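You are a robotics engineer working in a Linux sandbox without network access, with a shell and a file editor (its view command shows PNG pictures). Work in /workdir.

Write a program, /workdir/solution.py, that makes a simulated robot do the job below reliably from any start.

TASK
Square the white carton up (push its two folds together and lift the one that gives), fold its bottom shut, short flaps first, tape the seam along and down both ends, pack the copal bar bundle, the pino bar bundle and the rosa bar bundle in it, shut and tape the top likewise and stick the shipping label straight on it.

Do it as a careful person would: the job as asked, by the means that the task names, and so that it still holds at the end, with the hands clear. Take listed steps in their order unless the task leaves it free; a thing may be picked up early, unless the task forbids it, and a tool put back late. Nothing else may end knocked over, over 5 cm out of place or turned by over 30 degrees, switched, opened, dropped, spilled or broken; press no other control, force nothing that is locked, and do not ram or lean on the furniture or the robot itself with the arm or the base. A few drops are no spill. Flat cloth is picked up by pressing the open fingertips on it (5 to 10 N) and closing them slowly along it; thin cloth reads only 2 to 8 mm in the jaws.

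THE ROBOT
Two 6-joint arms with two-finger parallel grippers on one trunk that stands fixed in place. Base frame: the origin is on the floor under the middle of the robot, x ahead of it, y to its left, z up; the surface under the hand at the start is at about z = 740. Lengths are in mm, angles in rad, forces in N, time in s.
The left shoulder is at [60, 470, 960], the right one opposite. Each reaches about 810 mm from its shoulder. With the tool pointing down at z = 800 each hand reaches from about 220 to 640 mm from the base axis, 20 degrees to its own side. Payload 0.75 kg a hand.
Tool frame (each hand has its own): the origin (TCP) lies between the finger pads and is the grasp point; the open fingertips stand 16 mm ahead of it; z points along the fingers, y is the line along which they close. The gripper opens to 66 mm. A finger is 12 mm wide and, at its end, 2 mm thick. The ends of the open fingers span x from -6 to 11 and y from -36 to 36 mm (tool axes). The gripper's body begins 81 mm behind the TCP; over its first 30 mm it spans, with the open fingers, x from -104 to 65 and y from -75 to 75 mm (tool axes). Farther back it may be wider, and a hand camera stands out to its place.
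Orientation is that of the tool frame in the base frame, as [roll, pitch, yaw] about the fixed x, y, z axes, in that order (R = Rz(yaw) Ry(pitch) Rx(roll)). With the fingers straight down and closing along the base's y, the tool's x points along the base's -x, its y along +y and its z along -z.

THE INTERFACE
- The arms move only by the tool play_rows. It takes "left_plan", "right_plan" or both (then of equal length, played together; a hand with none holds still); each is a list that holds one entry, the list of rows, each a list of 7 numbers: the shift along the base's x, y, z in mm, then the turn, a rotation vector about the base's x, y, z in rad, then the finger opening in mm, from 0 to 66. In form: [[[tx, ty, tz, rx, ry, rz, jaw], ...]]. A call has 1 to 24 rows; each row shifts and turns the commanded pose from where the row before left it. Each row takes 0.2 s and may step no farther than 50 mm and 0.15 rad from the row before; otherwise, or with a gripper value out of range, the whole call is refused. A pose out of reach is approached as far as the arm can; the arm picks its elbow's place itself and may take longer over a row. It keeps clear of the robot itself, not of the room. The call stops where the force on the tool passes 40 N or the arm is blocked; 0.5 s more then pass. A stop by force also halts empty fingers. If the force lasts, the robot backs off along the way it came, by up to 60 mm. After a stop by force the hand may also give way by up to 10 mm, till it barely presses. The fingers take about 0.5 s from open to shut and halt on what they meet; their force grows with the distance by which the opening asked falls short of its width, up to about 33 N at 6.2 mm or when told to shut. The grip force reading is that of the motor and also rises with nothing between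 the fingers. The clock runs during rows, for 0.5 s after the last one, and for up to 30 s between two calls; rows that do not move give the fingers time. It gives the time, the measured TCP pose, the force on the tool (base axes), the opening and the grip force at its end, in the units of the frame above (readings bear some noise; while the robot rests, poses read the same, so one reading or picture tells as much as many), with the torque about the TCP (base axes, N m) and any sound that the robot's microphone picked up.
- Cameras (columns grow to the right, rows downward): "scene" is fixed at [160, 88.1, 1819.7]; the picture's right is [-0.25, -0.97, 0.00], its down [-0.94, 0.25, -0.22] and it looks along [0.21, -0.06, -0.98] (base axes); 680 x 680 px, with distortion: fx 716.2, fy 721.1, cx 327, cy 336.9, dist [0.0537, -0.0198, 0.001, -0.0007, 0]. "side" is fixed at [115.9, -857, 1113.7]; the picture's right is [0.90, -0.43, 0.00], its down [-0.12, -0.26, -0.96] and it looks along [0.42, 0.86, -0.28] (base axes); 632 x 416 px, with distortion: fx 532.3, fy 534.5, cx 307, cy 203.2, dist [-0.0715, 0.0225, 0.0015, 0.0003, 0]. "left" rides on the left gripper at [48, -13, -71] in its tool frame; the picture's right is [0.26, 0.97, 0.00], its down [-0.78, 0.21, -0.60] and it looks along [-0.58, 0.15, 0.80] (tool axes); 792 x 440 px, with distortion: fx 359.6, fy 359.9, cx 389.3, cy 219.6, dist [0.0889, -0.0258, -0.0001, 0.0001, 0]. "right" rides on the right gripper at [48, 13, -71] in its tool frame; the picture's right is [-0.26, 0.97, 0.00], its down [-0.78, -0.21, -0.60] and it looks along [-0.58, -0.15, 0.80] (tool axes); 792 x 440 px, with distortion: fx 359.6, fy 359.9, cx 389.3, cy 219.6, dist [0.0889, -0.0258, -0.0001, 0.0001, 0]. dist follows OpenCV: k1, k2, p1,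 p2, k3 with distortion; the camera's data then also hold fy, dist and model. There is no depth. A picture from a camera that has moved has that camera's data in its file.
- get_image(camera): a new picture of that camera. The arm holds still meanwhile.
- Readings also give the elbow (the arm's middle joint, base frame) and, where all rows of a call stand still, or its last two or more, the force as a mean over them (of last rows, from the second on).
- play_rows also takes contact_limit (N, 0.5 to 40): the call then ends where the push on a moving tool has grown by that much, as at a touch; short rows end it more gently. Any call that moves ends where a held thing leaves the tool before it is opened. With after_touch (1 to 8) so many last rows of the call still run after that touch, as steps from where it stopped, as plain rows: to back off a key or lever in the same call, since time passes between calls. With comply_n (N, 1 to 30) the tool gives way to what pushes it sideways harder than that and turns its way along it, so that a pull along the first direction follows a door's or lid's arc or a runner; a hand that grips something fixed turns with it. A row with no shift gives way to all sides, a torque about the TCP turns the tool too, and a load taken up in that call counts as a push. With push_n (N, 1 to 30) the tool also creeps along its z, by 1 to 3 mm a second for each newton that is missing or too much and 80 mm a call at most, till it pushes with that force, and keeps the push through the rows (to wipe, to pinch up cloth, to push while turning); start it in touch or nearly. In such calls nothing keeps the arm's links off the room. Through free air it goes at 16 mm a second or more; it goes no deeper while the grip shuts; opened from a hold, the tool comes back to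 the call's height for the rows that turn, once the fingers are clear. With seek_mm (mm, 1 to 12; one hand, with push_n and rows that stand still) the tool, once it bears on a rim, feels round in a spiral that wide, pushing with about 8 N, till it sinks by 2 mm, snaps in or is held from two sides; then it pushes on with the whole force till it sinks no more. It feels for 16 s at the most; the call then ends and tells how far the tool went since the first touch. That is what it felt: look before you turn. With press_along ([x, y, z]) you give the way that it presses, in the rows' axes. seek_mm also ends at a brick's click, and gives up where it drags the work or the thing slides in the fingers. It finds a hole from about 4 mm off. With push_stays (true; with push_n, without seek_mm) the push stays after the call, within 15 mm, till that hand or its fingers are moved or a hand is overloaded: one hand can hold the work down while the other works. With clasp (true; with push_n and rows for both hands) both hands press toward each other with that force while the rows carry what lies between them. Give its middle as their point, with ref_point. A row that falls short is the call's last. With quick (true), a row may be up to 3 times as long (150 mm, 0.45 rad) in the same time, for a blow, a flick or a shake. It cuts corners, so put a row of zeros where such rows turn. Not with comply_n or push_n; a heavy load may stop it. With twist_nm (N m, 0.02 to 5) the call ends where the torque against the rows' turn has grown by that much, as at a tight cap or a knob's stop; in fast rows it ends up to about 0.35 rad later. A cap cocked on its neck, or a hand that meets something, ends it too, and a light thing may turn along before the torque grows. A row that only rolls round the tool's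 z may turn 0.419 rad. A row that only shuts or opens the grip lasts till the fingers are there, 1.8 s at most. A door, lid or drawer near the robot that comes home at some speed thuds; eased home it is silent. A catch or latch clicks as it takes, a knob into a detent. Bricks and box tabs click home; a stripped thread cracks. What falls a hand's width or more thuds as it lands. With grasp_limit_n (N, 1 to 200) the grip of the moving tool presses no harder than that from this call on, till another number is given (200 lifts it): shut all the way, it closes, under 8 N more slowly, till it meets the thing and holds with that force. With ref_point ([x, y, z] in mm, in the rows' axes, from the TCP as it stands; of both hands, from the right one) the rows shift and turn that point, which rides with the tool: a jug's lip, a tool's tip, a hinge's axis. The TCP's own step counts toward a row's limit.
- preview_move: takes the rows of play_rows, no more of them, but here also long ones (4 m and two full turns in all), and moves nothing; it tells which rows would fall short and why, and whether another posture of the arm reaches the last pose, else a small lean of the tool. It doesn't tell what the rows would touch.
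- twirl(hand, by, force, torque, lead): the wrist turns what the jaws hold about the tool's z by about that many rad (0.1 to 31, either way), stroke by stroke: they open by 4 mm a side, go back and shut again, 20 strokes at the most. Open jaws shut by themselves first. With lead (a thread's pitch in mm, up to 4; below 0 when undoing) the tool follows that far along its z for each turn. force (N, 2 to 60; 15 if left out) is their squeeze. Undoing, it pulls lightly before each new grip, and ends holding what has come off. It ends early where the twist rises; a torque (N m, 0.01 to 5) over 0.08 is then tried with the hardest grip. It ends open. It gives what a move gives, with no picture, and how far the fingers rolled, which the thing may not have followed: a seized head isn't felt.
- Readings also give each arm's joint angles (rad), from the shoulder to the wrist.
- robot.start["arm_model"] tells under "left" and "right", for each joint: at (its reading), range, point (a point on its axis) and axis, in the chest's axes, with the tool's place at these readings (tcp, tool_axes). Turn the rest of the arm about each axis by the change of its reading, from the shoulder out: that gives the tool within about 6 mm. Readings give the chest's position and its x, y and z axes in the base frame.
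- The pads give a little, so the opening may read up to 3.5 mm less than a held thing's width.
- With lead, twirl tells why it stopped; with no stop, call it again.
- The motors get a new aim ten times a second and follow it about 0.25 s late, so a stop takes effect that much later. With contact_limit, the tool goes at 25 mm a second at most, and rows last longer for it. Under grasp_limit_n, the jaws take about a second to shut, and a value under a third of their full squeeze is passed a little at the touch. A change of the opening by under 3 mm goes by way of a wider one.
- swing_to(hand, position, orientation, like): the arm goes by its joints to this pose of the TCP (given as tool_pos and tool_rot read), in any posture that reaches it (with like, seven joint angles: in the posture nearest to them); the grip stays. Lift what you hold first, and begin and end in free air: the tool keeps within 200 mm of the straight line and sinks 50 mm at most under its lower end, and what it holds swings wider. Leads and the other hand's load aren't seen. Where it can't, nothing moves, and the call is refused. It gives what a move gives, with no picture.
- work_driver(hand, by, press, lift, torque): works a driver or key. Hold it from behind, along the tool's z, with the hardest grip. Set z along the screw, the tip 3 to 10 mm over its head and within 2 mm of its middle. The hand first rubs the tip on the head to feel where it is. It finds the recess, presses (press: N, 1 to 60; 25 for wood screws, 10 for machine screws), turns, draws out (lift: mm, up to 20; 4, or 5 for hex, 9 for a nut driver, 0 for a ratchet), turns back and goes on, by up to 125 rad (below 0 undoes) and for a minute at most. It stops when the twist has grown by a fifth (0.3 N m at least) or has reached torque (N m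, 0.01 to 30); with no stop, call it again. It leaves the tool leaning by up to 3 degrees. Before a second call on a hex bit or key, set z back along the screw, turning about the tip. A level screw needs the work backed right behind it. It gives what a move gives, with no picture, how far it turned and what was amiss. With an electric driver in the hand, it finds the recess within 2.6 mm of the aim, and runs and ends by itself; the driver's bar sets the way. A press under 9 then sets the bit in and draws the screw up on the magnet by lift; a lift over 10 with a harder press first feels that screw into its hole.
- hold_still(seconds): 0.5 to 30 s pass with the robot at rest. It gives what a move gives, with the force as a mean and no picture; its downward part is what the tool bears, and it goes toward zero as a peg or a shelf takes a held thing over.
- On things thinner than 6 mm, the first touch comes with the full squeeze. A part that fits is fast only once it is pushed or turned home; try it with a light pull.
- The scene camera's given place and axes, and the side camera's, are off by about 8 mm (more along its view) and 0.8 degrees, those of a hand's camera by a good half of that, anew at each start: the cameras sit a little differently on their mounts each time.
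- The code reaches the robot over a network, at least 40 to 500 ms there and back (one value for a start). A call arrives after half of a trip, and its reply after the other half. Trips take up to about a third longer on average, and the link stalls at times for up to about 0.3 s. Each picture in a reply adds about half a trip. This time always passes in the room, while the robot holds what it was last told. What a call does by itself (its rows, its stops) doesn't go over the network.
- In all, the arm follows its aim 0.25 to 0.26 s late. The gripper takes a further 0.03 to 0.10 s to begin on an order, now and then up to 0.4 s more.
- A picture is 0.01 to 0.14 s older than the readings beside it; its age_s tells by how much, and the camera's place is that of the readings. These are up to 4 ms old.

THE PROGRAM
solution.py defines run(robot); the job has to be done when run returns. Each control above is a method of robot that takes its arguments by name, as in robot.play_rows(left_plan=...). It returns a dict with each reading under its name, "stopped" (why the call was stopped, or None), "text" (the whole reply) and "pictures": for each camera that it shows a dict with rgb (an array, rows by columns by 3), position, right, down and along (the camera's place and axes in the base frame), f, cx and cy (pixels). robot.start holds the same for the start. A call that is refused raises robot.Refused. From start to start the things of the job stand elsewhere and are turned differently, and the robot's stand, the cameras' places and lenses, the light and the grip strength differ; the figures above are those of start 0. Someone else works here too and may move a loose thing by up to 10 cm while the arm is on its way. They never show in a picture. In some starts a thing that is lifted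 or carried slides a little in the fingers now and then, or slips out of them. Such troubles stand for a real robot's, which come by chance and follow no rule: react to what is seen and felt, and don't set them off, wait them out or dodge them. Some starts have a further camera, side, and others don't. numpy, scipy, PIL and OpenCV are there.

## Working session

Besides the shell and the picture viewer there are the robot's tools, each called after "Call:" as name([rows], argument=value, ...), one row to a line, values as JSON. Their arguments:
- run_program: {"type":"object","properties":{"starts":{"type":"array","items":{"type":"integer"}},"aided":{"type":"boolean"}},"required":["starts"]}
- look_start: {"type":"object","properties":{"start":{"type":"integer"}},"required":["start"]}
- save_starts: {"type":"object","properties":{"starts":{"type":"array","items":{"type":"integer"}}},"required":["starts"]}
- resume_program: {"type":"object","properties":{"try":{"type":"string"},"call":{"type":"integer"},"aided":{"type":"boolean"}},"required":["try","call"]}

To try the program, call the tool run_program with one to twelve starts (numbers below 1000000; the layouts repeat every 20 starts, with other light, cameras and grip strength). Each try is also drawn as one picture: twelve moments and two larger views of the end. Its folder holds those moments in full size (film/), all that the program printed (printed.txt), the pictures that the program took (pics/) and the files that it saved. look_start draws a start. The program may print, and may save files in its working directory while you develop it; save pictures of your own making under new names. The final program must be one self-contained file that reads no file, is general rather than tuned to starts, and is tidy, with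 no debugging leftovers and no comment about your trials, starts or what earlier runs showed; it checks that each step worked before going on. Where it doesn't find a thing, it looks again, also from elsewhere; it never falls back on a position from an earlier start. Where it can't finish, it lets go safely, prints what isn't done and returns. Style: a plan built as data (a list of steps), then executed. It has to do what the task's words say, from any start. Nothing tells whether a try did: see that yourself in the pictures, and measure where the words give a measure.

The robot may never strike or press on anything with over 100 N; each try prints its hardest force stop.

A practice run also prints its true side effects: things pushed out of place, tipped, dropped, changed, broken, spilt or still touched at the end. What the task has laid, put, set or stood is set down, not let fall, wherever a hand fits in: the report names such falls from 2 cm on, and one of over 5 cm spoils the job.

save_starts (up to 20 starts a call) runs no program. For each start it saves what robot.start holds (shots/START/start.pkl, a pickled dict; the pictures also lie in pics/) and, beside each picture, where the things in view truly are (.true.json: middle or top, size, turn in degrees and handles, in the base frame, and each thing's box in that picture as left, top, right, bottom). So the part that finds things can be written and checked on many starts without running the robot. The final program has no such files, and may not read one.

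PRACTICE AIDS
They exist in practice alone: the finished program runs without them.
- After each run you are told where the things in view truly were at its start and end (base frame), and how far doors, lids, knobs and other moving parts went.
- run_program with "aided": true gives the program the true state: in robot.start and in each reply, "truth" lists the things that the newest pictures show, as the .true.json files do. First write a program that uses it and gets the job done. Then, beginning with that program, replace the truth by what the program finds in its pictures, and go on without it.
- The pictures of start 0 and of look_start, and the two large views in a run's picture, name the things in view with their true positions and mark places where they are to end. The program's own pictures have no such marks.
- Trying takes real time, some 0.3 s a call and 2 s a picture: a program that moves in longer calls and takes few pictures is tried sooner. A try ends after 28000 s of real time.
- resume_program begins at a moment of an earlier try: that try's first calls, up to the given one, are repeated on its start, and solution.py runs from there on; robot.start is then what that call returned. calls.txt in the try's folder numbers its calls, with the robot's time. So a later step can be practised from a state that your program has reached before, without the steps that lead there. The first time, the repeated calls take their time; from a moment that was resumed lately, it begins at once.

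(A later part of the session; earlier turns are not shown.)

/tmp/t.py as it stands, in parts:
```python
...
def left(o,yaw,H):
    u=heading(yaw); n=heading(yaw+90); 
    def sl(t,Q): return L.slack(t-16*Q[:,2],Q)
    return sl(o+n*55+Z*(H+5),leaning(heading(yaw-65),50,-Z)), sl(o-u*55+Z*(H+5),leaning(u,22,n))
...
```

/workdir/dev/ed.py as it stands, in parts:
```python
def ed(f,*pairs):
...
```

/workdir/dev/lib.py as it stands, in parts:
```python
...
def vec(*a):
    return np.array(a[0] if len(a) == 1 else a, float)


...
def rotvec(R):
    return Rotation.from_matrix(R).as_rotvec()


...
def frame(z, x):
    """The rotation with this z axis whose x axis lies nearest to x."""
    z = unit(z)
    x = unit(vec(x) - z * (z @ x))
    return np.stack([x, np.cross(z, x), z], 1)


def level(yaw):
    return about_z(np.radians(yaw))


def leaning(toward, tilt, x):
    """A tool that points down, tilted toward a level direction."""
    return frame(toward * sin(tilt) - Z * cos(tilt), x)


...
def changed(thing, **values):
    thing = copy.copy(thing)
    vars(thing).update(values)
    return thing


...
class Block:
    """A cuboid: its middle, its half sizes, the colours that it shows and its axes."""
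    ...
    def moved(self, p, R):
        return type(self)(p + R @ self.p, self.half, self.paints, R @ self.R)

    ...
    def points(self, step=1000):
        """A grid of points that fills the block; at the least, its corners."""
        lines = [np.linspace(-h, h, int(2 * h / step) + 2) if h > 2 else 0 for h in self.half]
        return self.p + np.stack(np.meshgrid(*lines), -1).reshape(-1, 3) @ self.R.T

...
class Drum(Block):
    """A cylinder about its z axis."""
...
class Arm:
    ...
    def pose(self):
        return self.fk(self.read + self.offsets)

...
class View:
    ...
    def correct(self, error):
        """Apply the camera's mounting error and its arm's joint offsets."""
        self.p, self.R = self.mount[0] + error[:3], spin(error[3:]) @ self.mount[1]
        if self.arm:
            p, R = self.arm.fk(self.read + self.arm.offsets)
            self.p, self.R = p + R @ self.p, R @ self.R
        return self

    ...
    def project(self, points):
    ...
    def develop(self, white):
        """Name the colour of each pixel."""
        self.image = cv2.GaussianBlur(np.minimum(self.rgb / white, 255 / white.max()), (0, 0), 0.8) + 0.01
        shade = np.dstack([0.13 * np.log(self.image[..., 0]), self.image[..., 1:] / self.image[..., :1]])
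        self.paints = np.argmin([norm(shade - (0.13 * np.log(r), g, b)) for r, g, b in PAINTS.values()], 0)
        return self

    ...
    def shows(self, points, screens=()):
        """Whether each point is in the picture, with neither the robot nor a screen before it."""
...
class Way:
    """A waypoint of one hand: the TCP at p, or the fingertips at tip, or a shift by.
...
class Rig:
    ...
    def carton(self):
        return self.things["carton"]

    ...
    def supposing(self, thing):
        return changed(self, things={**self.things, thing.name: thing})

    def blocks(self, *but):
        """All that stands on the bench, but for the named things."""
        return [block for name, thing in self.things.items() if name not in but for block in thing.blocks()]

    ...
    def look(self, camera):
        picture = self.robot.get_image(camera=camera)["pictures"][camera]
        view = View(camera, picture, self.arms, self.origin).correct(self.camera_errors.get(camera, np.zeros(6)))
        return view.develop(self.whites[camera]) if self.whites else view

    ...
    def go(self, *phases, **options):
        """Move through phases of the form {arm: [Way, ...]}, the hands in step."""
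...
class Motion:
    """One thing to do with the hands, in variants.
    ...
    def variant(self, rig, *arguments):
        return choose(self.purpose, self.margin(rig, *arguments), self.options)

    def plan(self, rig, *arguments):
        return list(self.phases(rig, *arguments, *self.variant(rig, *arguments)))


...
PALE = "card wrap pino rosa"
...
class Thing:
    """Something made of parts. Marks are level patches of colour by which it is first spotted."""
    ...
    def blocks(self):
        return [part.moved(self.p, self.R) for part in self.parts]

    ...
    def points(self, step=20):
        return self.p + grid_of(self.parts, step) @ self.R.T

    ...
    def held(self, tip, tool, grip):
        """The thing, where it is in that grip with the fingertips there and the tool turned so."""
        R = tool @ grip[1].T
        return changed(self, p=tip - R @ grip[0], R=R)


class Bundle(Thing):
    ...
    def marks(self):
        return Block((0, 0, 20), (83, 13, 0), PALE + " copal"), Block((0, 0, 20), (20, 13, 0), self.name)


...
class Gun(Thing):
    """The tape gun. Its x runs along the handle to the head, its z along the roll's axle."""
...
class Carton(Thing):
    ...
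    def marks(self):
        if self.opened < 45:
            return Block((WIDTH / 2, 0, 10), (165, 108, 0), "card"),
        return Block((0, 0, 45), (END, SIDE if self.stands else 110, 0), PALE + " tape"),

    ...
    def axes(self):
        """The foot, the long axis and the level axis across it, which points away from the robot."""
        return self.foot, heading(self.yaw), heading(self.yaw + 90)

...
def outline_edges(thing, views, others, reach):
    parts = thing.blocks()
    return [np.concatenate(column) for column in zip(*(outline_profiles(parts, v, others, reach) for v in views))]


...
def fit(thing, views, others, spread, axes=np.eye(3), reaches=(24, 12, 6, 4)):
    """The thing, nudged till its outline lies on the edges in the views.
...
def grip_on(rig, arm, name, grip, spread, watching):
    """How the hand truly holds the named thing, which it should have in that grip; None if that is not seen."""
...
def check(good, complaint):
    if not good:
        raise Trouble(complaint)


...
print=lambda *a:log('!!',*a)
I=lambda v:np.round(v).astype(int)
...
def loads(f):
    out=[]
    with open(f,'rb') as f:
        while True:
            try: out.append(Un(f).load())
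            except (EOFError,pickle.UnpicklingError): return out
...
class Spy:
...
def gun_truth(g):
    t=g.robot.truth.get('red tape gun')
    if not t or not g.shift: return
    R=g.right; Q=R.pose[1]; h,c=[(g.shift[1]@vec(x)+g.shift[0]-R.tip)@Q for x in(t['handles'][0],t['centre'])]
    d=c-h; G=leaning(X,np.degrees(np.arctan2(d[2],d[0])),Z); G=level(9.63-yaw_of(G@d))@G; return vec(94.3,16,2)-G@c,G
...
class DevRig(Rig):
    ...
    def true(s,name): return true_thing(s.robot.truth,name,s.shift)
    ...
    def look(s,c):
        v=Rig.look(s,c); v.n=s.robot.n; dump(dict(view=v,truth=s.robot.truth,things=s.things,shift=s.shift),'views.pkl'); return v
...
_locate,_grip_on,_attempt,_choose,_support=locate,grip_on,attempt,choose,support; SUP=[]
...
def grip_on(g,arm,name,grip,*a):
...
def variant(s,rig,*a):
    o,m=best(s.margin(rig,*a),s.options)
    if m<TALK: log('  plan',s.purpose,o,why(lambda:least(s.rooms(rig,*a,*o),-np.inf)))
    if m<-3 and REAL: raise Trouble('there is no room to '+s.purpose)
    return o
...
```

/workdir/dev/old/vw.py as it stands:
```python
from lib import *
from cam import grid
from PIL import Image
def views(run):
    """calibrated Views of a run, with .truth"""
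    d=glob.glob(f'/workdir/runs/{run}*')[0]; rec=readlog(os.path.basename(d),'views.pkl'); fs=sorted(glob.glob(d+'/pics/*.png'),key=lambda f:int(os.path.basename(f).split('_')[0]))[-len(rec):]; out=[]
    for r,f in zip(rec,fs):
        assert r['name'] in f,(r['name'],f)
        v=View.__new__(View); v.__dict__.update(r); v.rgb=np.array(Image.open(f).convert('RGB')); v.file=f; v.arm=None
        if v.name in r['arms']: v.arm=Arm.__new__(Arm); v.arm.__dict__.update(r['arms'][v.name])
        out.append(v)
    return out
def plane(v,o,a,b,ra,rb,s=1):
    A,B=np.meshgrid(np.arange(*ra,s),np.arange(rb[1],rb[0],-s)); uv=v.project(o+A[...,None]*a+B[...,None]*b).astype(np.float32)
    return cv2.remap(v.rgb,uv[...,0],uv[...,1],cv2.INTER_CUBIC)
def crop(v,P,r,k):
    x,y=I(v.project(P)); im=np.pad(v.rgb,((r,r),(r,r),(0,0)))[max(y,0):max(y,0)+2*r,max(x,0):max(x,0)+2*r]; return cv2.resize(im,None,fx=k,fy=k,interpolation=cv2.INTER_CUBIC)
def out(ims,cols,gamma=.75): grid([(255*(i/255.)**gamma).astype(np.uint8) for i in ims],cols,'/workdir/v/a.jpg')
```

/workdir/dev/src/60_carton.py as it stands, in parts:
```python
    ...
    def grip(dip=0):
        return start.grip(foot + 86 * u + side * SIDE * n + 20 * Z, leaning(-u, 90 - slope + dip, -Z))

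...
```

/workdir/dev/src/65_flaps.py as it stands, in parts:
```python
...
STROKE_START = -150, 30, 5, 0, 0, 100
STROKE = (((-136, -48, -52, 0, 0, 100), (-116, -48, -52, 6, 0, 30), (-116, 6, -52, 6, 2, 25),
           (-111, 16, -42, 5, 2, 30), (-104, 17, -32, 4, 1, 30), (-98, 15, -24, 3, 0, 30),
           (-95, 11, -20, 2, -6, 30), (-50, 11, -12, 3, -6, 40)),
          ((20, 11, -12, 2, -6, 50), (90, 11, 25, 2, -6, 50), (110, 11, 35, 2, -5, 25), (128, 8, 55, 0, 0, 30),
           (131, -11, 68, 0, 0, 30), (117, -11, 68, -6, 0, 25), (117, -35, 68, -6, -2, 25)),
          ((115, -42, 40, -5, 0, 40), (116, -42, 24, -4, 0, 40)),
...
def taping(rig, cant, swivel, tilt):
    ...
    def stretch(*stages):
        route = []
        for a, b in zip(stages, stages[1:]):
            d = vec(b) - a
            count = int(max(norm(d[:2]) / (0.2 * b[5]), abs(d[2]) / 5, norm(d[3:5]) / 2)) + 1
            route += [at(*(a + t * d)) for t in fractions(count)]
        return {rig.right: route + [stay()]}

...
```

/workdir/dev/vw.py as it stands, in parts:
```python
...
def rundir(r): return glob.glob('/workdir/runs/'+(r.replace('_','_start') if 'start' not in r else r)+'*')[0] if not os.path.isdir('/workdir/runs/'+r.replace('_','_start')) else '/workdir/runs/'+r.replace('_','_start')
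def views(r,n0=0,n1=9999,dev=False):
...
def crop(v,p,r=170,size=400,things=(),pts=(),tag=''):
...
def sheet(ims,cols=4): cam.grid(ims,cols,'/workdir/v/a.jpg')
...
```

```bash
cd /workdir/runs && grep -H 'grip gun' 0[56]*/out.txt | sed 's/_start/_/; s#/out.txt: *grip gun##; s/meant[^s]*seen/seen/' | cut -c1-150; cat /workdir/dev/vw.py
```

```text
060_44 #173 seen[46 0 -23]/50.6 true[46 -5 -16]/49.4 s[5] w21.7 roller err[1 -5 2]
060_44 #228 seen[48 0 -24]/49.4 true[49 -5 -18]/48.8 s[5] w21.7 roller err[1 -5 4]
060_45 #187 seen[46 0 -13]/50.6 true[49 1 -17]/49.5 s[6] w21.8 roller err[3 1 -8] BAD
060_45 #244 seen[44 1 -12]/50.5 true[46 1 -14]/51.3 s[6] w21.8 roller err[2 0 1]
060_46 #166 seen[47 0 -21]/49.1 true[48 -1 -17]/48.1 s[6] w21.6 roller err[1 -1 1]
060_46 #222 seen[47 0 -21]/49.3 true[48 0 -17]/48.4 s[5] w21.6 roller err[1 0 1]
064_41 #239 seen[46 -1 -19]/49.4/-0.1 true[46 -3 -17]/49.3/-0.6 s[6] w21.8 roller err[0 -4 1]
064_41 #474 seen[42 -1 -21]/50.2/-0.4 true[42 -3 -18]/50.1/-0.7 s[6] w21.8 roller err[0 -3 3]
064_42 #174 seen[47 -1 -14]/52.4/-0.2 true[49 1 -15]/53.7/-0.6 s[5] w21.8 roller err[1 0 3]
064_42 #234 seen[46 -1 -11]/51.6/-0.4 true[49 0 -15]/54.0/-0.4 s[5] w21.8 roller err[2 1 4]
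064_44 #196 seen[45 -2 -20]/50.7/-0.0 true[45 -4 -14]/49.6/-0.8 s[6] w21.7 roller err[0 -5 2]
064_45 #196 seen[48 3 -20]/48.3/0.1 true[48 1 -20]/48.5/-0.5 s[6] w21.8 roller err[0 -4 1]
064_45 #450 seen[46 3 -20]/48.1/-0.2 true[47 2 -19]/48.1/-1.3 s[6] w21.8 roller err[0 -5 1]
066_50 #183 seen[50 7 -23]/50.8/1.1 true[45 -1 -15]/50.1/0.0 s[3] w21.6 roller err[-5 -11 6] BAD
066_50 #289 seen[51 8 -25]/50.4/1.4 true[47 -1 -18]/48.4/-0.5 s[3] w21.6 roller err[-5 -15 0] BAD
#!/usr/bin/env python3
# vw.py RUN_start n0 n1 [size] [thing] [o=overlay believed|t=true] [r=radius]  -> v/a.jpg ; crops about the thing
import os; os.environ['OMP_NUM_THREADS']='1'
import lib; from lib import *
from PIL import Image; import sys, cam
def rundir(r): return glob.glob('/workdir/runs/'+(r.replace('_','_start') if 'start' not in r else r)+'*')[0] if not os.path.isdir('/workdir/runs/'+r.replace('_','_start')) else '/workdir/runs/'+r.replace('_','_start')
def views(r,n0=0,n1=9999,dev=False):
    d=rundir(r); rec=loads(d+'/views.pkl'); fs=[f for f in sorted(glob.glob(d+'/pics/*.png'),key=lambda f:int(os.path.basename(f).split('_')[0]))][-len(rec):]
    g=loads(d+'/marks.pkl')[-1]['rig']; out=[]
    for x,f in zip(rec,fs):
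        v=x['view']
        if n0<=v.n<=n1:
            assert v.name in f,(v.name,f)
            v.rgb=np.array(Image.open(f).convert('RGB')); v.truth,v.things,v.shift,v.file=x['truth'],x['things'],x['shift'],f
            v.true=lambda name,v=v:true_thing(v.truth,name,v.shift)
            x['view']=None
            yield v.develop(g.whites[v.name]) if dev else v
def crop(v,p,r=170,size=400,things=(),pts=(),tag=''):
    c=v.project(vec(p)); k=size/(2*r*v.K[0,0]/norm(p-v.p)); M=vec([k,0,size/2-k*c[0]],[0,k,size/2-k*c[1]])
    im=cv2.warpAffine(v.rgb,M,(size,size),flags=cv2.INTER_CUBIC); f=lambda P:np.rint(v.project(P)@M[:,:2].T+M[:,2]).astype(int)
    for th,col in zip(things,((0,255,0),(255,0,255))):
        for b in th.blocks():
            o=vec(b.outline((v.p-b.p)@b.R))
            for q in f(b.p+o[:,:3]@b.R.T) if len(o) else (): cv2.circle(im,tuple(map(int,q)),0,col,-1)
    for P,col in pts: cv2.circle(im,tuple(map(int,f(vec(P)))),2,col,-1)
    cv2.putText(im,f'{tag} {v.n} {v.name}',(4,14),0,0.45,(255,255,0),1); return im
def sheet(ims,cols=4): cam.grid(ims,cols,'/workdir/v/a.jpg')
if __name__=='__main__':
    a=sys.argv[1:]; opt=dict(x.split('=') for x in a if '=' in x); a=[x for x in a if '=' not in x]; ims=[]; name=opt.get('n','carton')
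    for r,n0,n1 in zip(a[::3],a[1::3],a[2::3]):
        for v in views(r,int(n0),int(n1)):
            if v.name in opt.get('c',v.name):
                t=v.true(name) or v.things[name]
                ims.append(crop(v,t.p+Z*float(opt.get('z',30)),float(opt.get('r',170)),int(opt.get('s',380)),[dict(t=t,b=v.things[name])[k] for k in opt.get('o','')],tag=r))
    sheet(ims,int(opt.get('cols',4)))
```

```bash
cd /workdir/dev && export OMP_NUM_THREADS=1 && cat > t1.py <<'E'
from vw import *
ims=[]
for r,n in (('066_50',183),('064_42',174)):
    V=list(views(r,n-4,n,True)); v=V[0]; arm=[a for a in v.postures if a.name=='right'][0]
    th=Gun('gun').held(arm.tip,arm.pose[1],Gun.hold); others=[b for k,t in v.things.items() if k!='gun' for b in t.blocks()]
    f=fit(th,V,others,(8,3,8,0,5,1),th.R)
    print(r,[(v.name,round(lib._support(f,[v],others),2),len(outline_edges(f,[v],others,0)[0])) for v in V])
    for v in V: ims.append(crop(v,th.p+th.R@(130,0,0),170,380,[f],tag=r))
    ims+=[ims[-1]*0]*(4-len(V))
sheet(ims,4)
E
python3 t1.py
```

```text
!! 066_50 [('scene',np.float64(0.13),37),('side',np.float64(0.56),89),('left',np.float64(0.15),45),('right',np.float64(0.09),25)]
!! 064_42 [('scene',np.float64(0.27),67),('side',np.float64(0.77),120),('left',np.float64(0.49),43),('right',np.float64(0.28),28)]
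```

View /workdir/v/a.jpg

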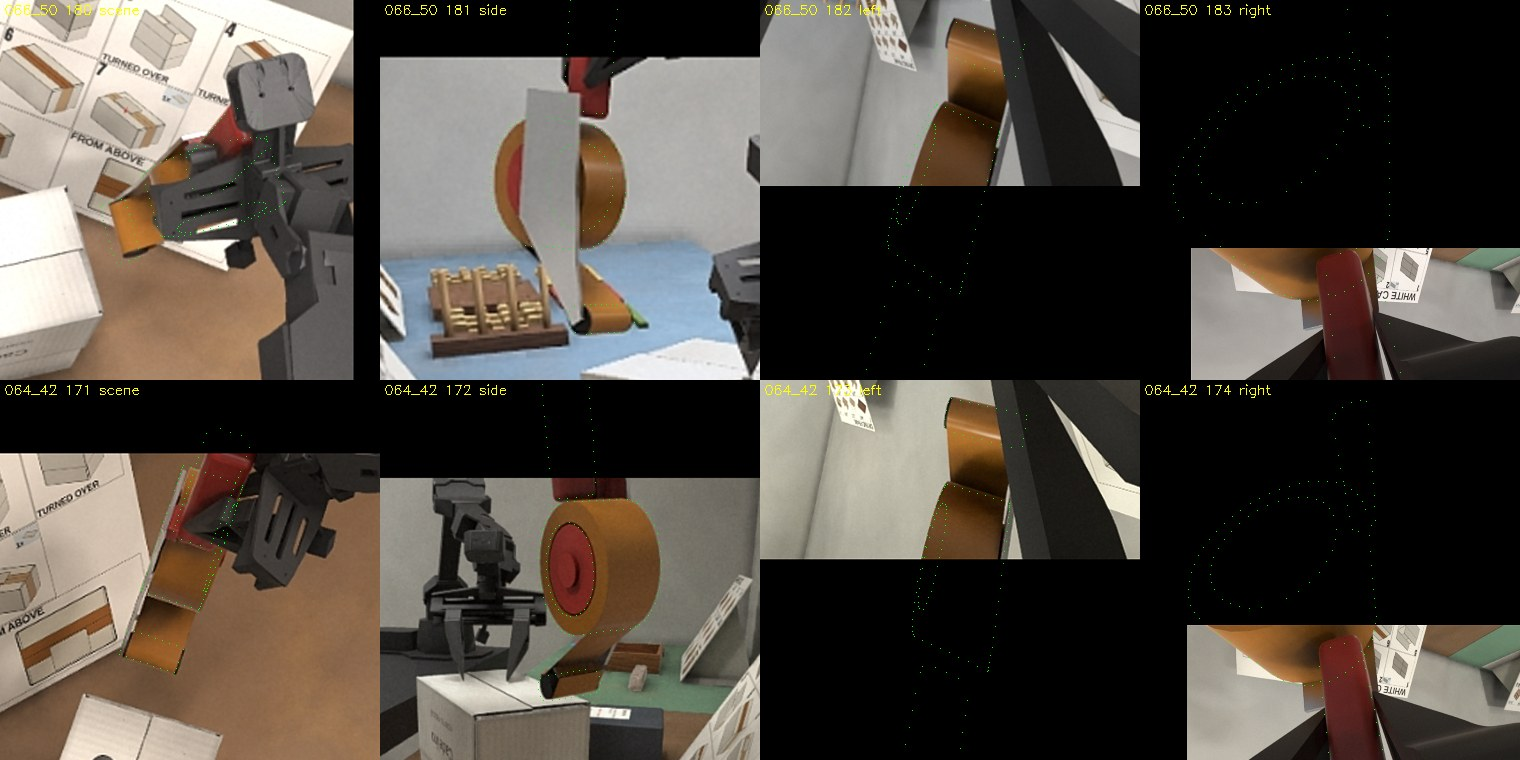

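```bash
cd /workdir/dev && export OMP_NUM_THREADS=1 && cat > t1.py <<'E'
from vw import *
import re
ims=[]
for r in ('064_41','064_42'):
    n=int(re.search(r'see gun #(\d+)',open(rundir(r)+'/out.txt').read())[1])
    for v in views(r,n-4,n):
        if v.name!='right': continue
        g=v.true('gun')
        for z in (-26,26):
            G=np.stack(np.meshgrid(np.arange(-70,280,.5),np.arange(100,-100,-.5),z),-1)[:,:,0]
            px=v.project(g.p+G@g.R.T).astype(np.float32); im=cv2.remap(v.rgb,px[...,0],px[...,1],cv2.INTER_LINEAR)
            for x in range(-50,280,25):
                for y in range(-75,100,25): cv2.circle(im,(2*(x+70),2*(100-y)),1+(x%100==0 and y==0)*2,(0,255,0),-1)
            ims.append(im)
sheet(ims,2)
E
python3 t1.py
```

```text
(no output)
```

View /workdir/v/a.jpg

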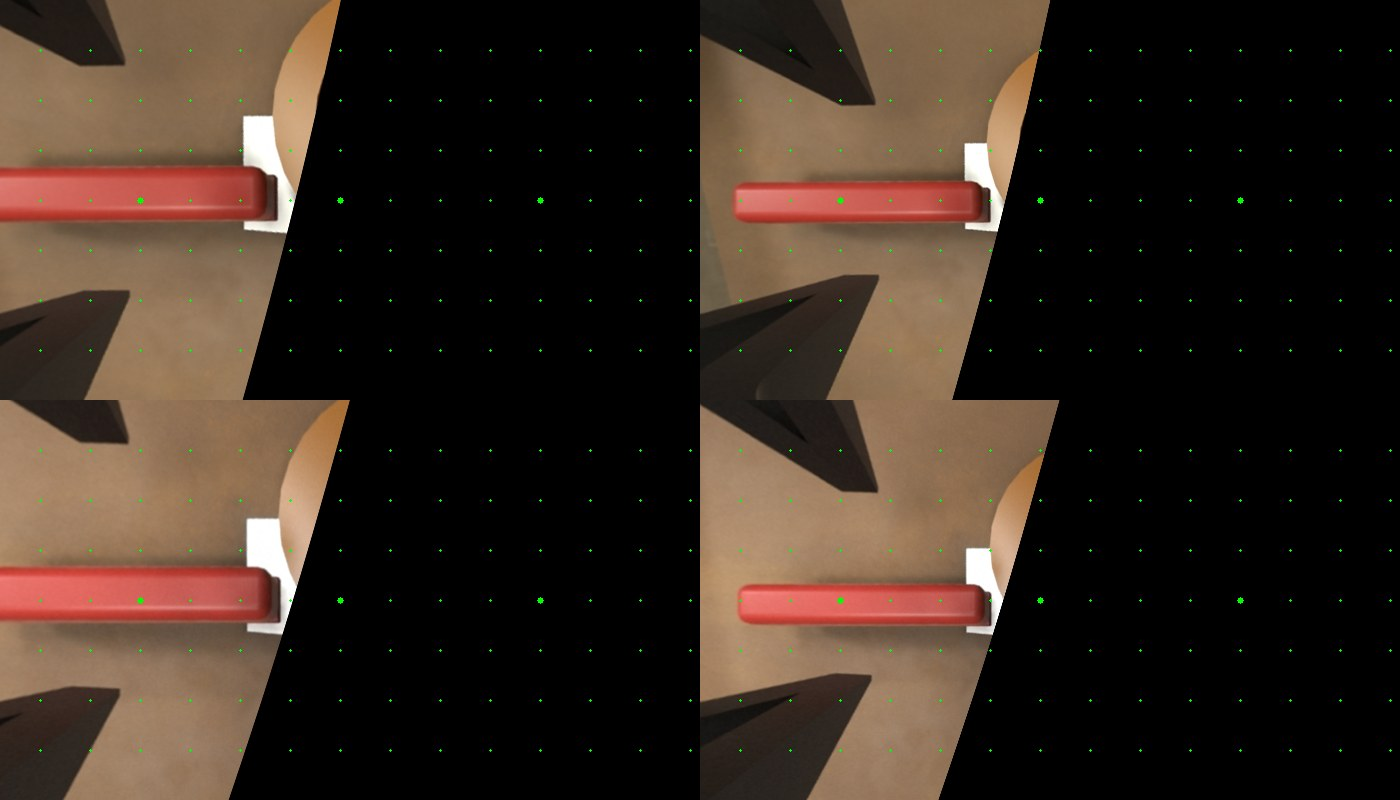

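```bash
cd /workdir/dev && export OMP_NUM_THREADS=1 && cat > t1.py <<'E'
from vw import *
import re
ims=[]
def rect(v,g,z):
    G=np.stack(np.meshgrid(np.arange(30,280,.5),np.arange(100,-100,-.5),z),-1)[:,:,0]
    px=v.project(g.p+G@g.R.T).astype(np.float32); im=cv2.remap(v.rgb,px[...,0],px[...,1],cv2.INTER_CUBIC)
    for x in range(50,280,25):
        for y in range(-75,100,25): cv2.circle(im,(2*(x-30),2*(100-y)),1+(x%100==0 and y==0)*2,(0,255,0),-1)
    return im
C=[]
for r in ('064_41','064_42','064_44','064_45','066_51','066_52'):
    for v in views(r,0,60):
        if v.name!='scene': continue
        m=loads(rundir(r)+'/marks.pkl')[-1]['rig']; v.shift=m.shift; g=v.true('gun')
        if g is None: continue
        v.correct(m.camera_errors['scene']); v.p=v.p+m.origin*(v.n<50)
        if v.shows(g.points()).mean()>.8: C.append((v,g)); break
for v,g in C[:2]: ims+=[rect(v,g,-26),rect(v,g,25)]
V=list(views('066_50',181,181)); v=V[0]; arm=[a for a in v.postures if a.name=='right'][0]
th=Gun('gun').held(arm.tip,arm.pose[1],(vec(50,7,-23),leaning(X,50.8,Z)))
ims+=[rect(v,th,-27),rect(v,th,25)]
sheet(ims,3)
E
python3 t1.py
```

```text
(no output)
```

View /workdir/v/a.jpg

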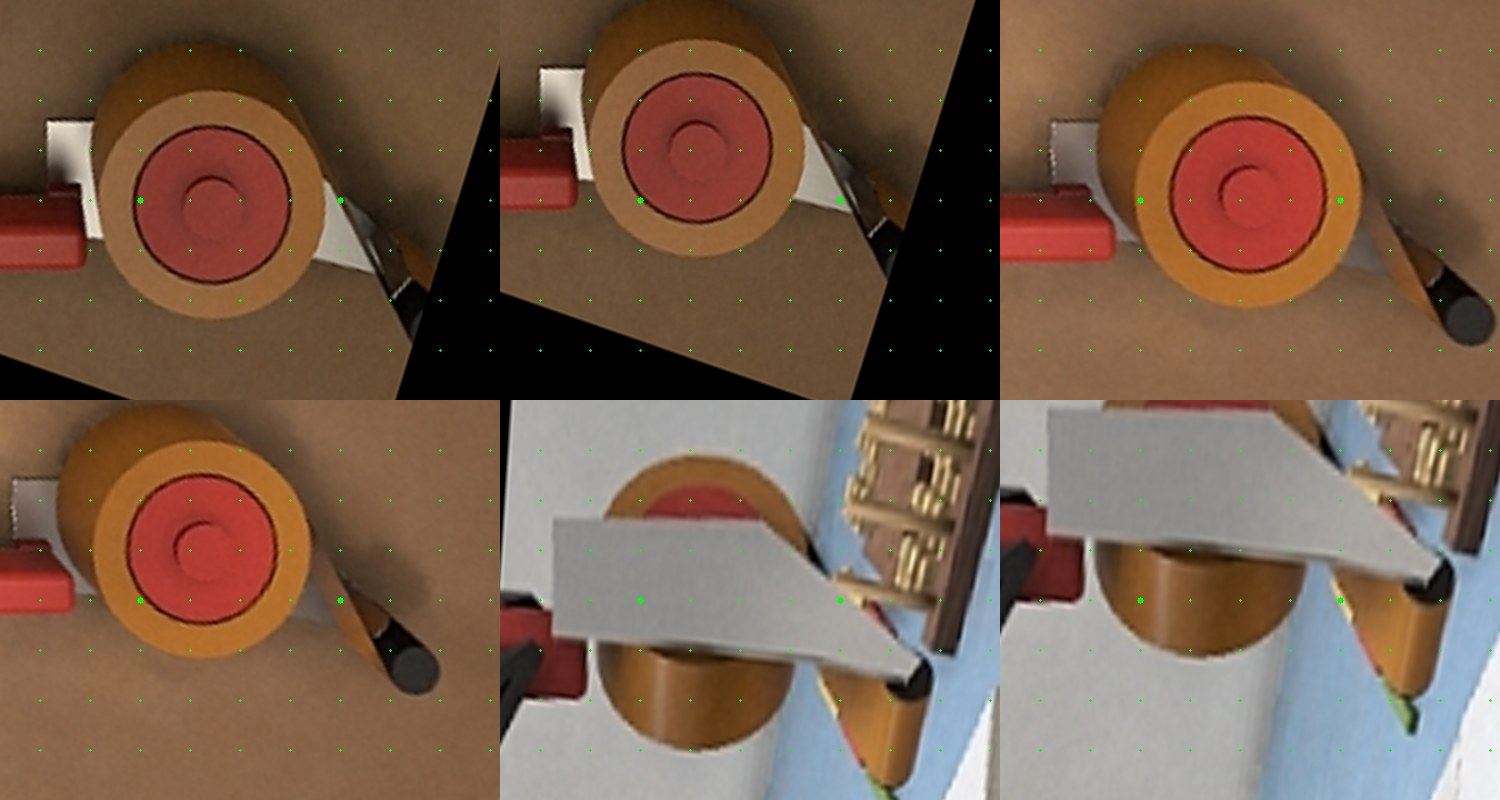

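```bash
cd /workdir/dev && export OMP_NUM_THREADS=1 && cat > t2.py <<'E'
from vw import *
import re
base=Gun.parts
strip=Block((200,6.5,0),(52,0.3,24),"tape",level(-62.7)); plate=Block((112,9,-27),(57,30,0.7),PALE+" slate")
models=dict(a=base,s=base+(strip,),sp=base+(strip,plate))
for d in sorted(glob.glob('/workdir/runs/06[046]_*')):
    r=os.path.basename(d)
    for m in re.finditer(r'grip gun #(\d+)',open(d+'/out.txt').read()):
        n=int(m[1]); V=[v for v in views(r,n-4,n,True)]; v=V[-1]; arm=[a for a in v.postures if a.name=='right'][0]
        g=loads(d+'/marks.pkl')[-1]['rig']; g.right=arm; g.robot=Spy.__new__(Spy); g.robot.truth=v.truth; t=gun_truth(g)
        others=[b for k,x in v.things.items() if k!='gun' for b in x.blocks()]; th=Gun('gun').held(arm.tip,arm.pose[1],Gun.hold)
        E=lambda h:I((Gun.roller-h[0])@h[1]@t[1].T-(Gun.roller-t[0]))
        s=f'{r[:3]}_{r[-2:]} nom{E(Gun.hold)}'
        for k in('a','sp'):
            Gun.parts=models[k]; s+=' |'+k
            for cams in('scene side left right','scene left right','scene right'):
                W=[v for v in V if v.name in cams]; f=fit(th,W,others,(5,1,5,0,4,.3),th.R)
                s+=f' {E(f.grip(arm.tip,arm.pose[1]))}{lib._support(f,W,others):.2f}'
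        print(s)
E
python3 t2.py
```

```text
!! 060_44 nom[0 -7 2] |a [0 -5 4]0.60 [0 -5 4]0.53 [0 -6 5]0.46 |sp [0 -5 4]0.60 [0 -5 4]0.61 [-1 -6 5]0.51
!! 060_44 nom[1 -9 -2] |a [-1 -6 6]0.62 [-1 -7 6]0.58 [-1 -7 7]0.51 |sp [-1 -6 6]0.62 [-1 -6 6]0.65 [-1 -7 7]0.57
!! 060_45 nom[2 -1 2] |a [1 -4 0]0.67 [1 -2 1]0.51 [1 -2 1]0.47 |sp [0 -4 2]0.63 [0 -2 3]0.54 [1 -2 2]0.47
!! 060_45 nom[-1 -1 11] |a [1 -3 1]0.68 [1 -2 2]0.52 [1 -1 1]0.55 |sp [0 -4 3]0.69 [0 -2 3]0.55 [1 -2 2]0.54
!! 060_46 nom[2 -3 -3] |a [1 -2 2]0.68 [1 -2 2]0.52 [0 -2 3]0.44 |sp [1 -1 2]0.62 [1 -1 2]0.55 [-1 -2 4]0.46
!! 060_46 nom[1 -1 -2] |a [1 0 2]0.61 [2 0 1]0.47 [1 -1 3]0.47 |sp [1 0 3]0.59 [2 0 3]0.55 [1 -1 4]0.48
!! 064_41 nom[0 -5 1] |a [0 -4 1]0.60 [0 -4 1]0.47 [0 -4 2]0.40 |sp [0 -4 2]0.60 [-1 -4 2]0.53 [0 -4 1]0.47
!! 064_41 nom[-4 -5 3] |a [0 -4 3]0.66 [0 -4 3]0.57 [-1 -4 5]0.57 |sp [0 -3 4]0.60 [-1 -4 4]0.53 [-1 -4 5]0.50
!! 064_42 nom[0 -1 18] |a [1 0 2]0.57 [3 0 4]0.57 [2 -1 6]0.44 |sp [1 0 3]0.63 [2 0 4]0.61 [2 -1 5]0.54
!! 064_42 nom[1 -1 19] |a [2 0 4]0.50 [2 0 3]0.42 [-1 -1 12]0.33 |sp [2 0 5]0.54 [2 0 4]0.52 [2 0 4]0.45
!! 064_44 nom[-2 -7 5] |a [0 -6 2]0.60 [0 -6 1]0.46 [0 -6 -2]0.42 |sp [0 -5 5]0.58 [0 -5 4]0.51 [-1 -6 6]0.46
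!! 064_45 nom[2 -1 -4] |a [0 -4 3]0.61 [0 -2 1]0.51 [2 -1 -5]0.58 |sp [0 -4 3]0.58 [0 -2 3]0.48 [2 -1 1]0.45
!! 064_45 nom[1 -2 -5] |a [0 -5 1]0.66 [2 -3 1]0.57 [2 -3 2]0.56 |sp [0 -5 3]0.67 [2 -3 2]0.59 [2 -3 3]0.57
!! 066_50 nom[-1 -1 6] |a [0 -1 3]0.36 [1 0 3]0.50 [2 0 -2]0.51 |sp [-4 -4 5]0.41 [0 0 4]0.48 [2 0 2]0.48
!! 066_50 nom[1 -3 -4] |a [-2 -3 26]0.37 [0 -2 3]0.51 [1 -2 2]0.47 |sp [-4 -7 6]0.39 [0 -2 3]0.48 [1 -2 3]0.41
```

```bash
cd /workdir/dev && export OMP_NUM_THREADS=1 && cat > t3.py <<'E'
from vw import *
for d in sorted(glob.glob('/workdir/runs/06[46]_*')):
    r=os.path.basename(d); M=loads(d+'/marks.pkl'); m=[x for x in M if x['i']==2][0]; g=m['rig']; s=r
    for v in views(r,0,m['n']):
        if v.arm: continue
        v.develop(g.whites[v.name]); v.correct(g.camera_errors[v.name]); v.p=v.p+g.origin; s+=f' | {v.name}'
        for k in('gun','feeder','carton','pino'):
            t=g.things[k]; o=g.blocks(k); A=frame(t.p-v.p,Z)
            if len(outline_edges(t,[v],o,0)[0])>15: s+=f' {I((fit(t,[v],o,(10,10),A).p-t.p)@A)[:2]}'
    print(s)
E
python3 t3.py
```

```text
!! 064_start40 | scene [1 -1] [0 0] [0 0] [0 1] | side [0 0] [0 0] [0 -1] [1 2]
!! 064_start41 | scene [1 1] [0 1] [0 1] [-2 1] | side [2 -1] [0 0] [2 0] [0 0]
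!! 064_start42 | scene [1 0] [0 0] [0 0] [0 0] | side [4 5] [2 -2] [4 0] [2 -1]
!! 064_start43 | scene [2 -1] [0 0] [1 0] [0 1] | side [-12 5] [-8 6] [-10 10] [-10 6]
!! 064_start44 | scene [0 1] [0 0] [-1 0] [0 0] | side [1 -2] [1 0] [5 -3] [-1 3]
!! 064_start45 | scene [2 -2] [0 0] [0 0] [-1 0] | side [3 0] [0 0] [2 -1] [0 1]
!! 066_start48 | scene [0 1] [0 0] [-1 0] [0 0] | side [-1 -2] [2 1] [3 -1] [2 1]
!! 066_start49 | scene [0 -1] [0 0] [0 0] [0 0] | side [1 1] [0 0] [0 4] [-1 2]
!! 066_start50 | scene [0 0] [0 0] [0 0] [1 1] | side [5 13] [3 3] [6 11] [1 1]
!! 066_start51 | scene [2 0] [0 0] [0 1] [0 0] | side [3 -2] [0 2] [1 2] [0 3]
!! 066_start52 | scene [2 -1] [1 0] [0 0] [0 1] | side [2 -1] [-2 0] [2 2] [-1 0]
!! 066_start53 | scene [0 0] [0 2] [0 2] [0 1] | side [0 0] [1 1] [3 2] [0 -1]
!! 066_start54 | scene [1 0] [2 -2] | side [0 0] [1 1] [2 1] [0 0]
!! 066_start55 | scene [0 0] [0 0] [-1 0] [0 0] | side [1 1] [1 0] [2 0] [0 1]
!! 066_start56 | scene [0 1] [0 0] [0 0] [0 0] | side [0 0] [0 1] [3 -2] [-1 3]
!! 066_start57 | scene [2 2] [0 1] [0 1] [1 0] | side [2 1] [1 -3]
```

```bash
cd /workdir && for d in runs/0[56]*_start*/ shots/*/; do [ -d $d/pics ] && ls $d/pics | grep -q scene && { ls $d/pics | grep -q side || echo -n "$d "; }; done; echo; ls shots | wc -l; cat dev/src/05_shapes.py | sed -n 1,63p; cat dev/ed.py
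```

```text
20
class Block:
    """A cuboid: its middle, its half sizes, the colours that it shows and its axes."""

    def __init__(self, p, half, paints="", R=np.eye(3)):
        self.p, self.half, self.paints, self.R = vec(p), vec(half), paints, R

    def moved(self, p, R):
        return type(self)(p + R @ self.p, self.half, self.paints, R @ self.R)

    def excess(self, local):
        return np.abs(local) - self.half

    def distance(self, points):
        d = self.excess((points - self.p) @ self.R)
        return norm(np.maximum(d, 0)) + np.minimum(largest(d), 0)

    def points(self, step=1000):
        """A grid of points that fills the block; at the least, its corners."""
        lines = [np.linspace(-h, h, int(2 * h / step) + 2) if h > 2 else 0 for h in self.half]
        return self.p + np.stack(np.meshgrid(*lines), -1).reshape(-1, 3) @ self.R.T

    def depth(self, eye, rays):
        """How far each ray from the eye goes till it meets the block."""
        start, rays = (eye - self.p) @ self.R, rays @ self.R + 1e-9
        a, b = (-self.half - start) / rays, (self.half - start) / rays
        near, far = largest(np.minimum(a, b)), -largest(-np.maximum(a, b))
        return np.where((near < far) & (near > 0), near, np.inf)

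    def outline(self, eye, step=9):
        """Points on the outline, each with its direction; all in the block's own axes."""
        found = []
        for i, j, k in (0, 1, 2), (1, 2, 0), (2, 0, 1):
            for a, b in itertools.product((1, -1), repeat=2):
                if (a * eye[j] > self.half[j]) != (b * eye[k] > self.half[k]):
                    for t in spaced(self.half[i], step):
                        row = [0] * 6
                        row[i], row[j], row[k], row[3 + i] = t, a * self.half[j], b * self.half[k], 1
                        found.append(row)
        return found


class Drum(Block):
    """A cylinder about its z axis."""

    def excess(self, local):
        return np.stack([norm(local[..., :2]), np.abs(local[..., 2])], -1) - self.half[1:]

    def outline(self, eye, step=7):
        found, (radius, half) = [], self.half[1:]
        for side in 1, -1:
            for out in map(heading, spaced(180, np.degrees(step / radius))):
                if (out @ eye > radius) != (side * eye[2] > half):
                    found.append([*(out * radius + Z * side * half), -out[1], out[0], 0])
            out = heading(yaw_of(eye) + side * np.degrees(np.arccos(min(radius / norm(eye[:2]), 1))))
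            if norm(eye[:2]) > radius:
                found += [[*(out * radius + Z * t), *Z] for t in spaced(half, step)]
        return found


def spaced(half, step):
    return np.linspace(-half, half, int(2 * half / step) + 2)[1:-1]


def ed(f,*pairs):
    f=f if '/' in f or f.endswith('.py') else __import__('glob').glob(f'/workdir/dev/src/{f}*')[0]; s=open(f).read()
    for a,b in zip(pairs[::2],pairs[1::2]):
        if '...' in a and a not in s:
            x,y=a.split('...',1) if a.count('...')==1 else a.split('…'); i=s.index(x); j=s.index(y,i+len(x)); s=s[:i]+b+s[j+len(y):]
        else:
            assert s.count(a)==1,(s.count(a),a); s=s.replace(a,b)
    open(f,'w').write(s)
```

```bash
cd /workdir/dev && export OMP_NUM_THREADS=1 && python3 - <<'E'
from ed import ed
ed('50','def survey(rig):','''def align(rig, view):
    """Correct a fixed camera's error by the outlines of the things."""
    scenery = changed(Thing("scenery", view.p), parts=[block.moved(-view.p, np.eye(3)) for block in rig.blocks()])
    seen = fit(scenery, [view], [], (8, 8, 8, 0.8, 0.8, 0.8))
    rig.camera_errors[view.name] -= np.r_[seen.p - view.p, rotvec(seen.R)]


def survey(rig):''',
'''    views = [view.develop(rig.whites[view.name]) for view in views]
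''','''    views = [view.develop(rig.whites[view.name]) for view in views if view.name != "side"]
''',
'''    rig.things["gun"].home''','''    if "side" in rig.fixed_cameras:   # it has too few features in common with the other cameras
        align(rig, rig.look("side"))
    rig.things["gun"].home''')
ed('40','''Drum(roller, (12, 12, 27), "black slate tape"))''','''Drum(roller, (12, 12, 27), "black slate tape"),
             Block((200, 6.5, 0), (52, 0.3, 24), "tape", level(-62.7)),
             Block((112, 9, -27), (57, 30, 0.7), PALE + " slate"))''')
ed('65','''@Motion("tape the seam", (0, 4, -4, 8, -8),''','''@Motion("tape the seam", (0, 3, -3, 5, -5),''',
'''(-98, 15, -24, 3, 0, 30),
           (-95, 11, -20, 2, -6, 30), (-50''','''(-98, 15, -24, 3, 0, 30)),
          ((-95, 11, -20, 2, -6, 30), (-50''',
'''    yield stretch(STROKE_START, STROKE_START, *STROKE[0])
''','''    yield stretch(STROKE_START, STROKE_START, *STROKE[0])
    yield stretch(STROKE[0][-1], *STROKE[1])
''','zip(STROKE, STROKE[1:])','zip(STROKE[1:], STROKE[2:])',
'''    rig.go(taping.plan(rig)[0], {left...60 * Z + 100 * Y)]})
''','''    gun, variant = rig.things["gun"], taping.variant(rig)
    rig.go(next(taping.phases(rig, *variant)), {left: [Way(push=-22 * Z)]})
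    hold = grip_on(rig, right, "gun", gun.hold, (5, 1, 5, 0, 4, 0.3), rig.arms)
    check(hold, "the gun does not hang as it should")
    _, climb, begin, *rest = taping.phases(rig.supposing(changed(gun, hold=hold)), *variant)
    rig.go(climb)
    for _ in range(3):
        gun = rig.things["gun"]
        if (gun.held(right.tip, right.pose[1], hold).nose - gun.nose) @ rig.carton.axes[1] > 8:
            hold = hold[0] + 8 * Z @ gun.R, hold[1]   # the roller hangs lower, and has not yet passed the edge
            _, climb, begin, *rest = taping.phases(rig.supposing(changed(gun, hold=hold)), *variant)
            rig.go({right: climb[right][-2:]})
    rig.go(begin, {left: [Way(by=25 * Z, speed=90)]}, *rest, {left: [Way(by=30 * Z), Way(by=60 * Z + 100 * Y)]})
''')
ed('40','''             Drum((130, 26.5, 53), (50, 50, 0), "red tape"))
''','''             Drum((130, 26.5, 53), (50, 50, 0), "red tape"))

    @property
    def nose(self):
        return self.p + self.R @ self.roller
''')
ed('45','> 0.3 else','> 0.33 else')
E
./mk.py && sed -i "s/v.p=v.p+g.origin; s+=/v.p=v.p+g.origin\n        if v.name=='side': align(g,v); v.correct(g.camera_errors[v.name]); v.p=v.p+g.origin\n        s+=/; s/06\[46\]_\*/06[46]_start[45][0236]/" t3.py && python3 t3.py
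```

```text
23 05:07
!! 064_start40 | scene [1 -1] [0 0] [0 0] [0 1] | side [0 1] [0 0] [0 -1] [0 1]
!! 064_start42 | scene [1 0] [0 0] [0 0] [0 0] | side [-1 1] [0 2] [3 2] [0 2]
!! 064_start43 | scene [2 -1] [0 0] [1 0] [0 1] | side [-1 -1] [0 0] [1 2] [0 -1]
!! 066_start50 | scene [0 0] [0 0] [0 0] [1 1] | side [-1 -2] [0 0] [0 3] [-1 -3]
!! 066_start52 | scene [1 -1] [1 0] [0 0] [0 1] | side [-1 0] [0 -1] [0 0] [0 0]
!! 066_start53 | scene [0 0] [0 2] [0 2] [0 1] | side [-2 0] [0 0] [2 3] [0 -1]
!! 066_start56 | scene [0 1] [0 0] [0 0] [0 0] | side [0 1] [0 1] [2 -1] [0 3]
```

```bash
cd /workdir/dev && export OMP_NUM_THREADS=1 && (timeout 400 python3 dry.py 2>&1 | cut -c1-330 | tail -50)
```

```text
*20 sim691 cpu10 4:lay [480 245 0] m10 0s | 5:work [377 -64 -72] m11 4s | 7:work [355 -150 -40] m14 0s | 8:work [355 -150 -40] m14 0s | 15:work [350 -110 -68] m11 0s | 16:work [365 -82 -62] m9 1s | 23:work [355 -150 -40] m12 0s
*21 sim629 cpu14 4:lay [480 260 25] m13 0s | 7:work [355 -150 -46] m14 1s | 8:work [355 -150 -46] m14 1s | 15:work [350 -110 -62] m11 0s | 16:work [347 -64 -68] m9 2s | 23:work [355 -168 -52] m10 7s
*23 sim716 cpu14 3:lay [500 275 0] m12 0s | 4:lay [480 350 0] m14 0s | 5:work [395 -136 -84] m12 1s | 7:work [355 -150 -40] m10 0s | 8:work [355 -150 -40] m10 0s | 15:work [350 -110 -62] m11 0s | 16:work [365 -64 -62] m9 2s | 23:work [355 -168 -52] m10 6s
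*24 sim654 cpu13 3:lay [400 260 25] m11 0s | 4:lay [300 365 25] m14 0s | 7:work [355 -150 -46] m14 1s | 8:work [355 -150 -46] m14 1s | 15:work [350 -110 -62] m11 0s | 16:work [365 -82 -62] m9 1s | 23:work [355 -168 -52] m10 6s
*22 sim656 cpu31 4:lay [300 335 0] m6 22s | 5:work [395 -160 -84] m11 2s | 7:work [355 -150 -40] m14 0s | 8:work [355 -150 -40] m14 0s | 15:work [350 -110 -62] m11 0s | 16:work [347 -64 -68] m9 2s | 23:work [355 -150 -46] m14 1s
*25 sim718 cpu12 3:lay [600 170 25] m19 0s | 4:lay [400 275 0] m12 0s | 5:work [395 -100 -84] m14 0s | 7:work [355 -150 -40] m14 0s | 8:work [355 -150 -40] m14 0s | 15:work [350 -110 -62] m11 0s | 16:work [347 -82 -62] m6 7s | 23:work [355 -150 -40] m12 0s
*26 sim692 cpu15 4:lay [300 305 0] m20 0s | 5:work [395 -64 -78] m13 2s | 7:work [355 -150 -40] m14 0s | 8:work [355 -150 -40] m14 0s | 15:work [350 -74 -62] m11 1s | 16:work [347 -82 -68] m9 1s | 23:work [355 -168 -52] m10 6s
*28 sim705 cpu6 3:lay [500 185 25] m13 0s | 4:lay [300 215 -90] m12 0s | 5:work [395 -100 -84] m13 0s | 7:work [355 -150 -40] m14 0s | 8:work [355 -150 -40] m14 0s | 15:work [350 -110 -62] m11 0s | 16:work [365 -64 -50] m9 1s | 23:work [355 -150 -40] m12 0s
*27 sim718 cpu12 3:lay [340 275 0] m15 0s | 4:lay [540 230 0] m11 0s | 5:work [395 -100 -78] m20 1s | 7:work [355 -150 -40] m14 0s | 8:work [355 -150 -40] m14 0s | 15:work [350 -110 -62] m11 0s | 16:work [347 -82 -68] m9 1s | 23:work [355 -168 -52] m10 6s
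*29 sim711 cpu7 3:lay [420 215 -25] m15 0s | 4:lay [620 155 0] m17 0s | 5:work [395 -100 -78] m12 1s | 7:work [355 -150 -40] m14 0s | 8:work [355 -150 -40] m14 0s | 15:work [350 -110 -62] m11 0s | 16:work [347 -64 -68] m9 1s | 23:work [355 -150 -46] m14 1s
*31 sim720 cpu12 2:lay [340 215 25] m11 0s | 3:lay [320 275 25] m11 0s | 5:work [377 -118 -72] m12 6s | 7:work [355 -150 -40] m14 0s | 8:work [355 -150 -40] m14 0s | 15:work [350 -110 -62] m11 0s | 16:work [347 -82 -68] m9 1s | 23:work [355 -150 -40] m12 0s
*32 sim742 cpu23 2:lay [380 200 -25] m42 0s | 3:lay [580 140 0] m12 0s | 4:lay [440 245 -25] m13 0s | 5:work [377 -190 -78] m12 10s | 7:work [355 -150 -40] m14 0s | 8:work [355 -150 -40] m14 0s | 15:work [350 -110 -62] m11 0s | 16:work [347 -82 -68] m9 1s | 23:work [355 -150 -40] m12 0s | 30:work [386 -117 -55] m-4 6s | 31:plan 
*33 sim720 cpu12 3:lay [520 170 0] m13 0s | 4:lay [280 215 -90] m14 0s | 5:work [377 -136 -72] m12 6s | 7:work [355 -150 -40] m14 0s | 8:work [355 -150 -40] m14 0s | 15:work [350 -110 -62] m11 0s | 16:work [347 -82 -68] m9 1s | 23:work [355 -150 -40] m12 0s
*34 sim728 cpu9 2:lay [440 200 -50] m21 0s | 3:lay [300 200 -50] m17 0s | 4:lay [500 230 -50] m13 0s | 5:work [377 -100 -78] m13 2s | 7:work [355 -150 -40] m14 0s | 8:work [355 -150 -40] m14 0s | 15:work [350 -110 -62] m11 0s | 16:work [347 -82 -68] m9 1s | 23:work [355 -150 -46] m12 1s
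*35 sim729 cpu7 3:lay [460 245 -90] m11 0s | 4:lay [320 350 25] m15 1s | 5:work [395 -100 -84] m11 0s | 7:work [355 -150 -40] m14 0s | 8:work [355 -150 -40] m14 0s | 15:work [350 -110 -62] m11 0s | 16:work [347 -82 -68] m9 2s | 23:work [355 -150 -40] m12 0s
*30 sim700 cpu73 4:lay [320 365 0] m22 0s | 5:work [377 -136 -84] m7 3s | 7:work [337 -168 -46] m10 18s | 8:work [337 -168 -46] m10 17s | 15:work [350 -110 -62] m11 0s | 16:work [347 -82 -68] m9 1s | 23:work [337 -186 -52] m7 28s
*36 sim714 cpu10 2:lay [360 215 0] m20 0s | 3:lay [360 290 0] m23 0s | 4:lay [580 215 0] m18 0s | 7:work [355 -150 -40] m14 0s | 8:work [355 -150 -40] m14 0s | 15:work [350 -110 -62] m11 0s | 16:work [347 -82 -68] m9 1s | 23:work [355 -132 -46] m10 4s
*37 sim637 cpu6 4:lay [580 350 0] m11 0s | 7:work [355 -150 -40] m14 0s | 8:work [355 -150 -40] m14 0s | 15:work [350 -110 -62] m11 0s | 16:work [347 -82 -68] m9 1s | 23:work [355 -150 -40] m12 0s
*39 sim727 cpu14 3:lay [420 215 -90] m12 0s | 4:lay [300 365 0] m11 1s | 5:work [395 -136 -84] m12 1s | 7:work [355 -150 -46] m14 1s | 8:work [355 -150 -46] m14 1s | 15:work [350 -110 -62] m11 0s | 16:work [347 -82 -68] m9 1s | 23:work [355 -168 -52] m10 6s
*38 sim712 cpu21 3:lay [520 290 0] m11 0s | 4:lay [520 365 0] m20 0s | 5:work [395 -100 -84] m15 0s | 7:work [355 -150 -40] m14 0s | 8:work [355 -150 -40] m14 0s | 15:work [350 -110 -62] m11 0s | 16:work [347 -100 -68] m5 10s | 23:work [355 -168 -52] m11 6s
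```

```bash
cd /workdir/dev && ./mk.py help tries=2
```

```text
23 05:10
```

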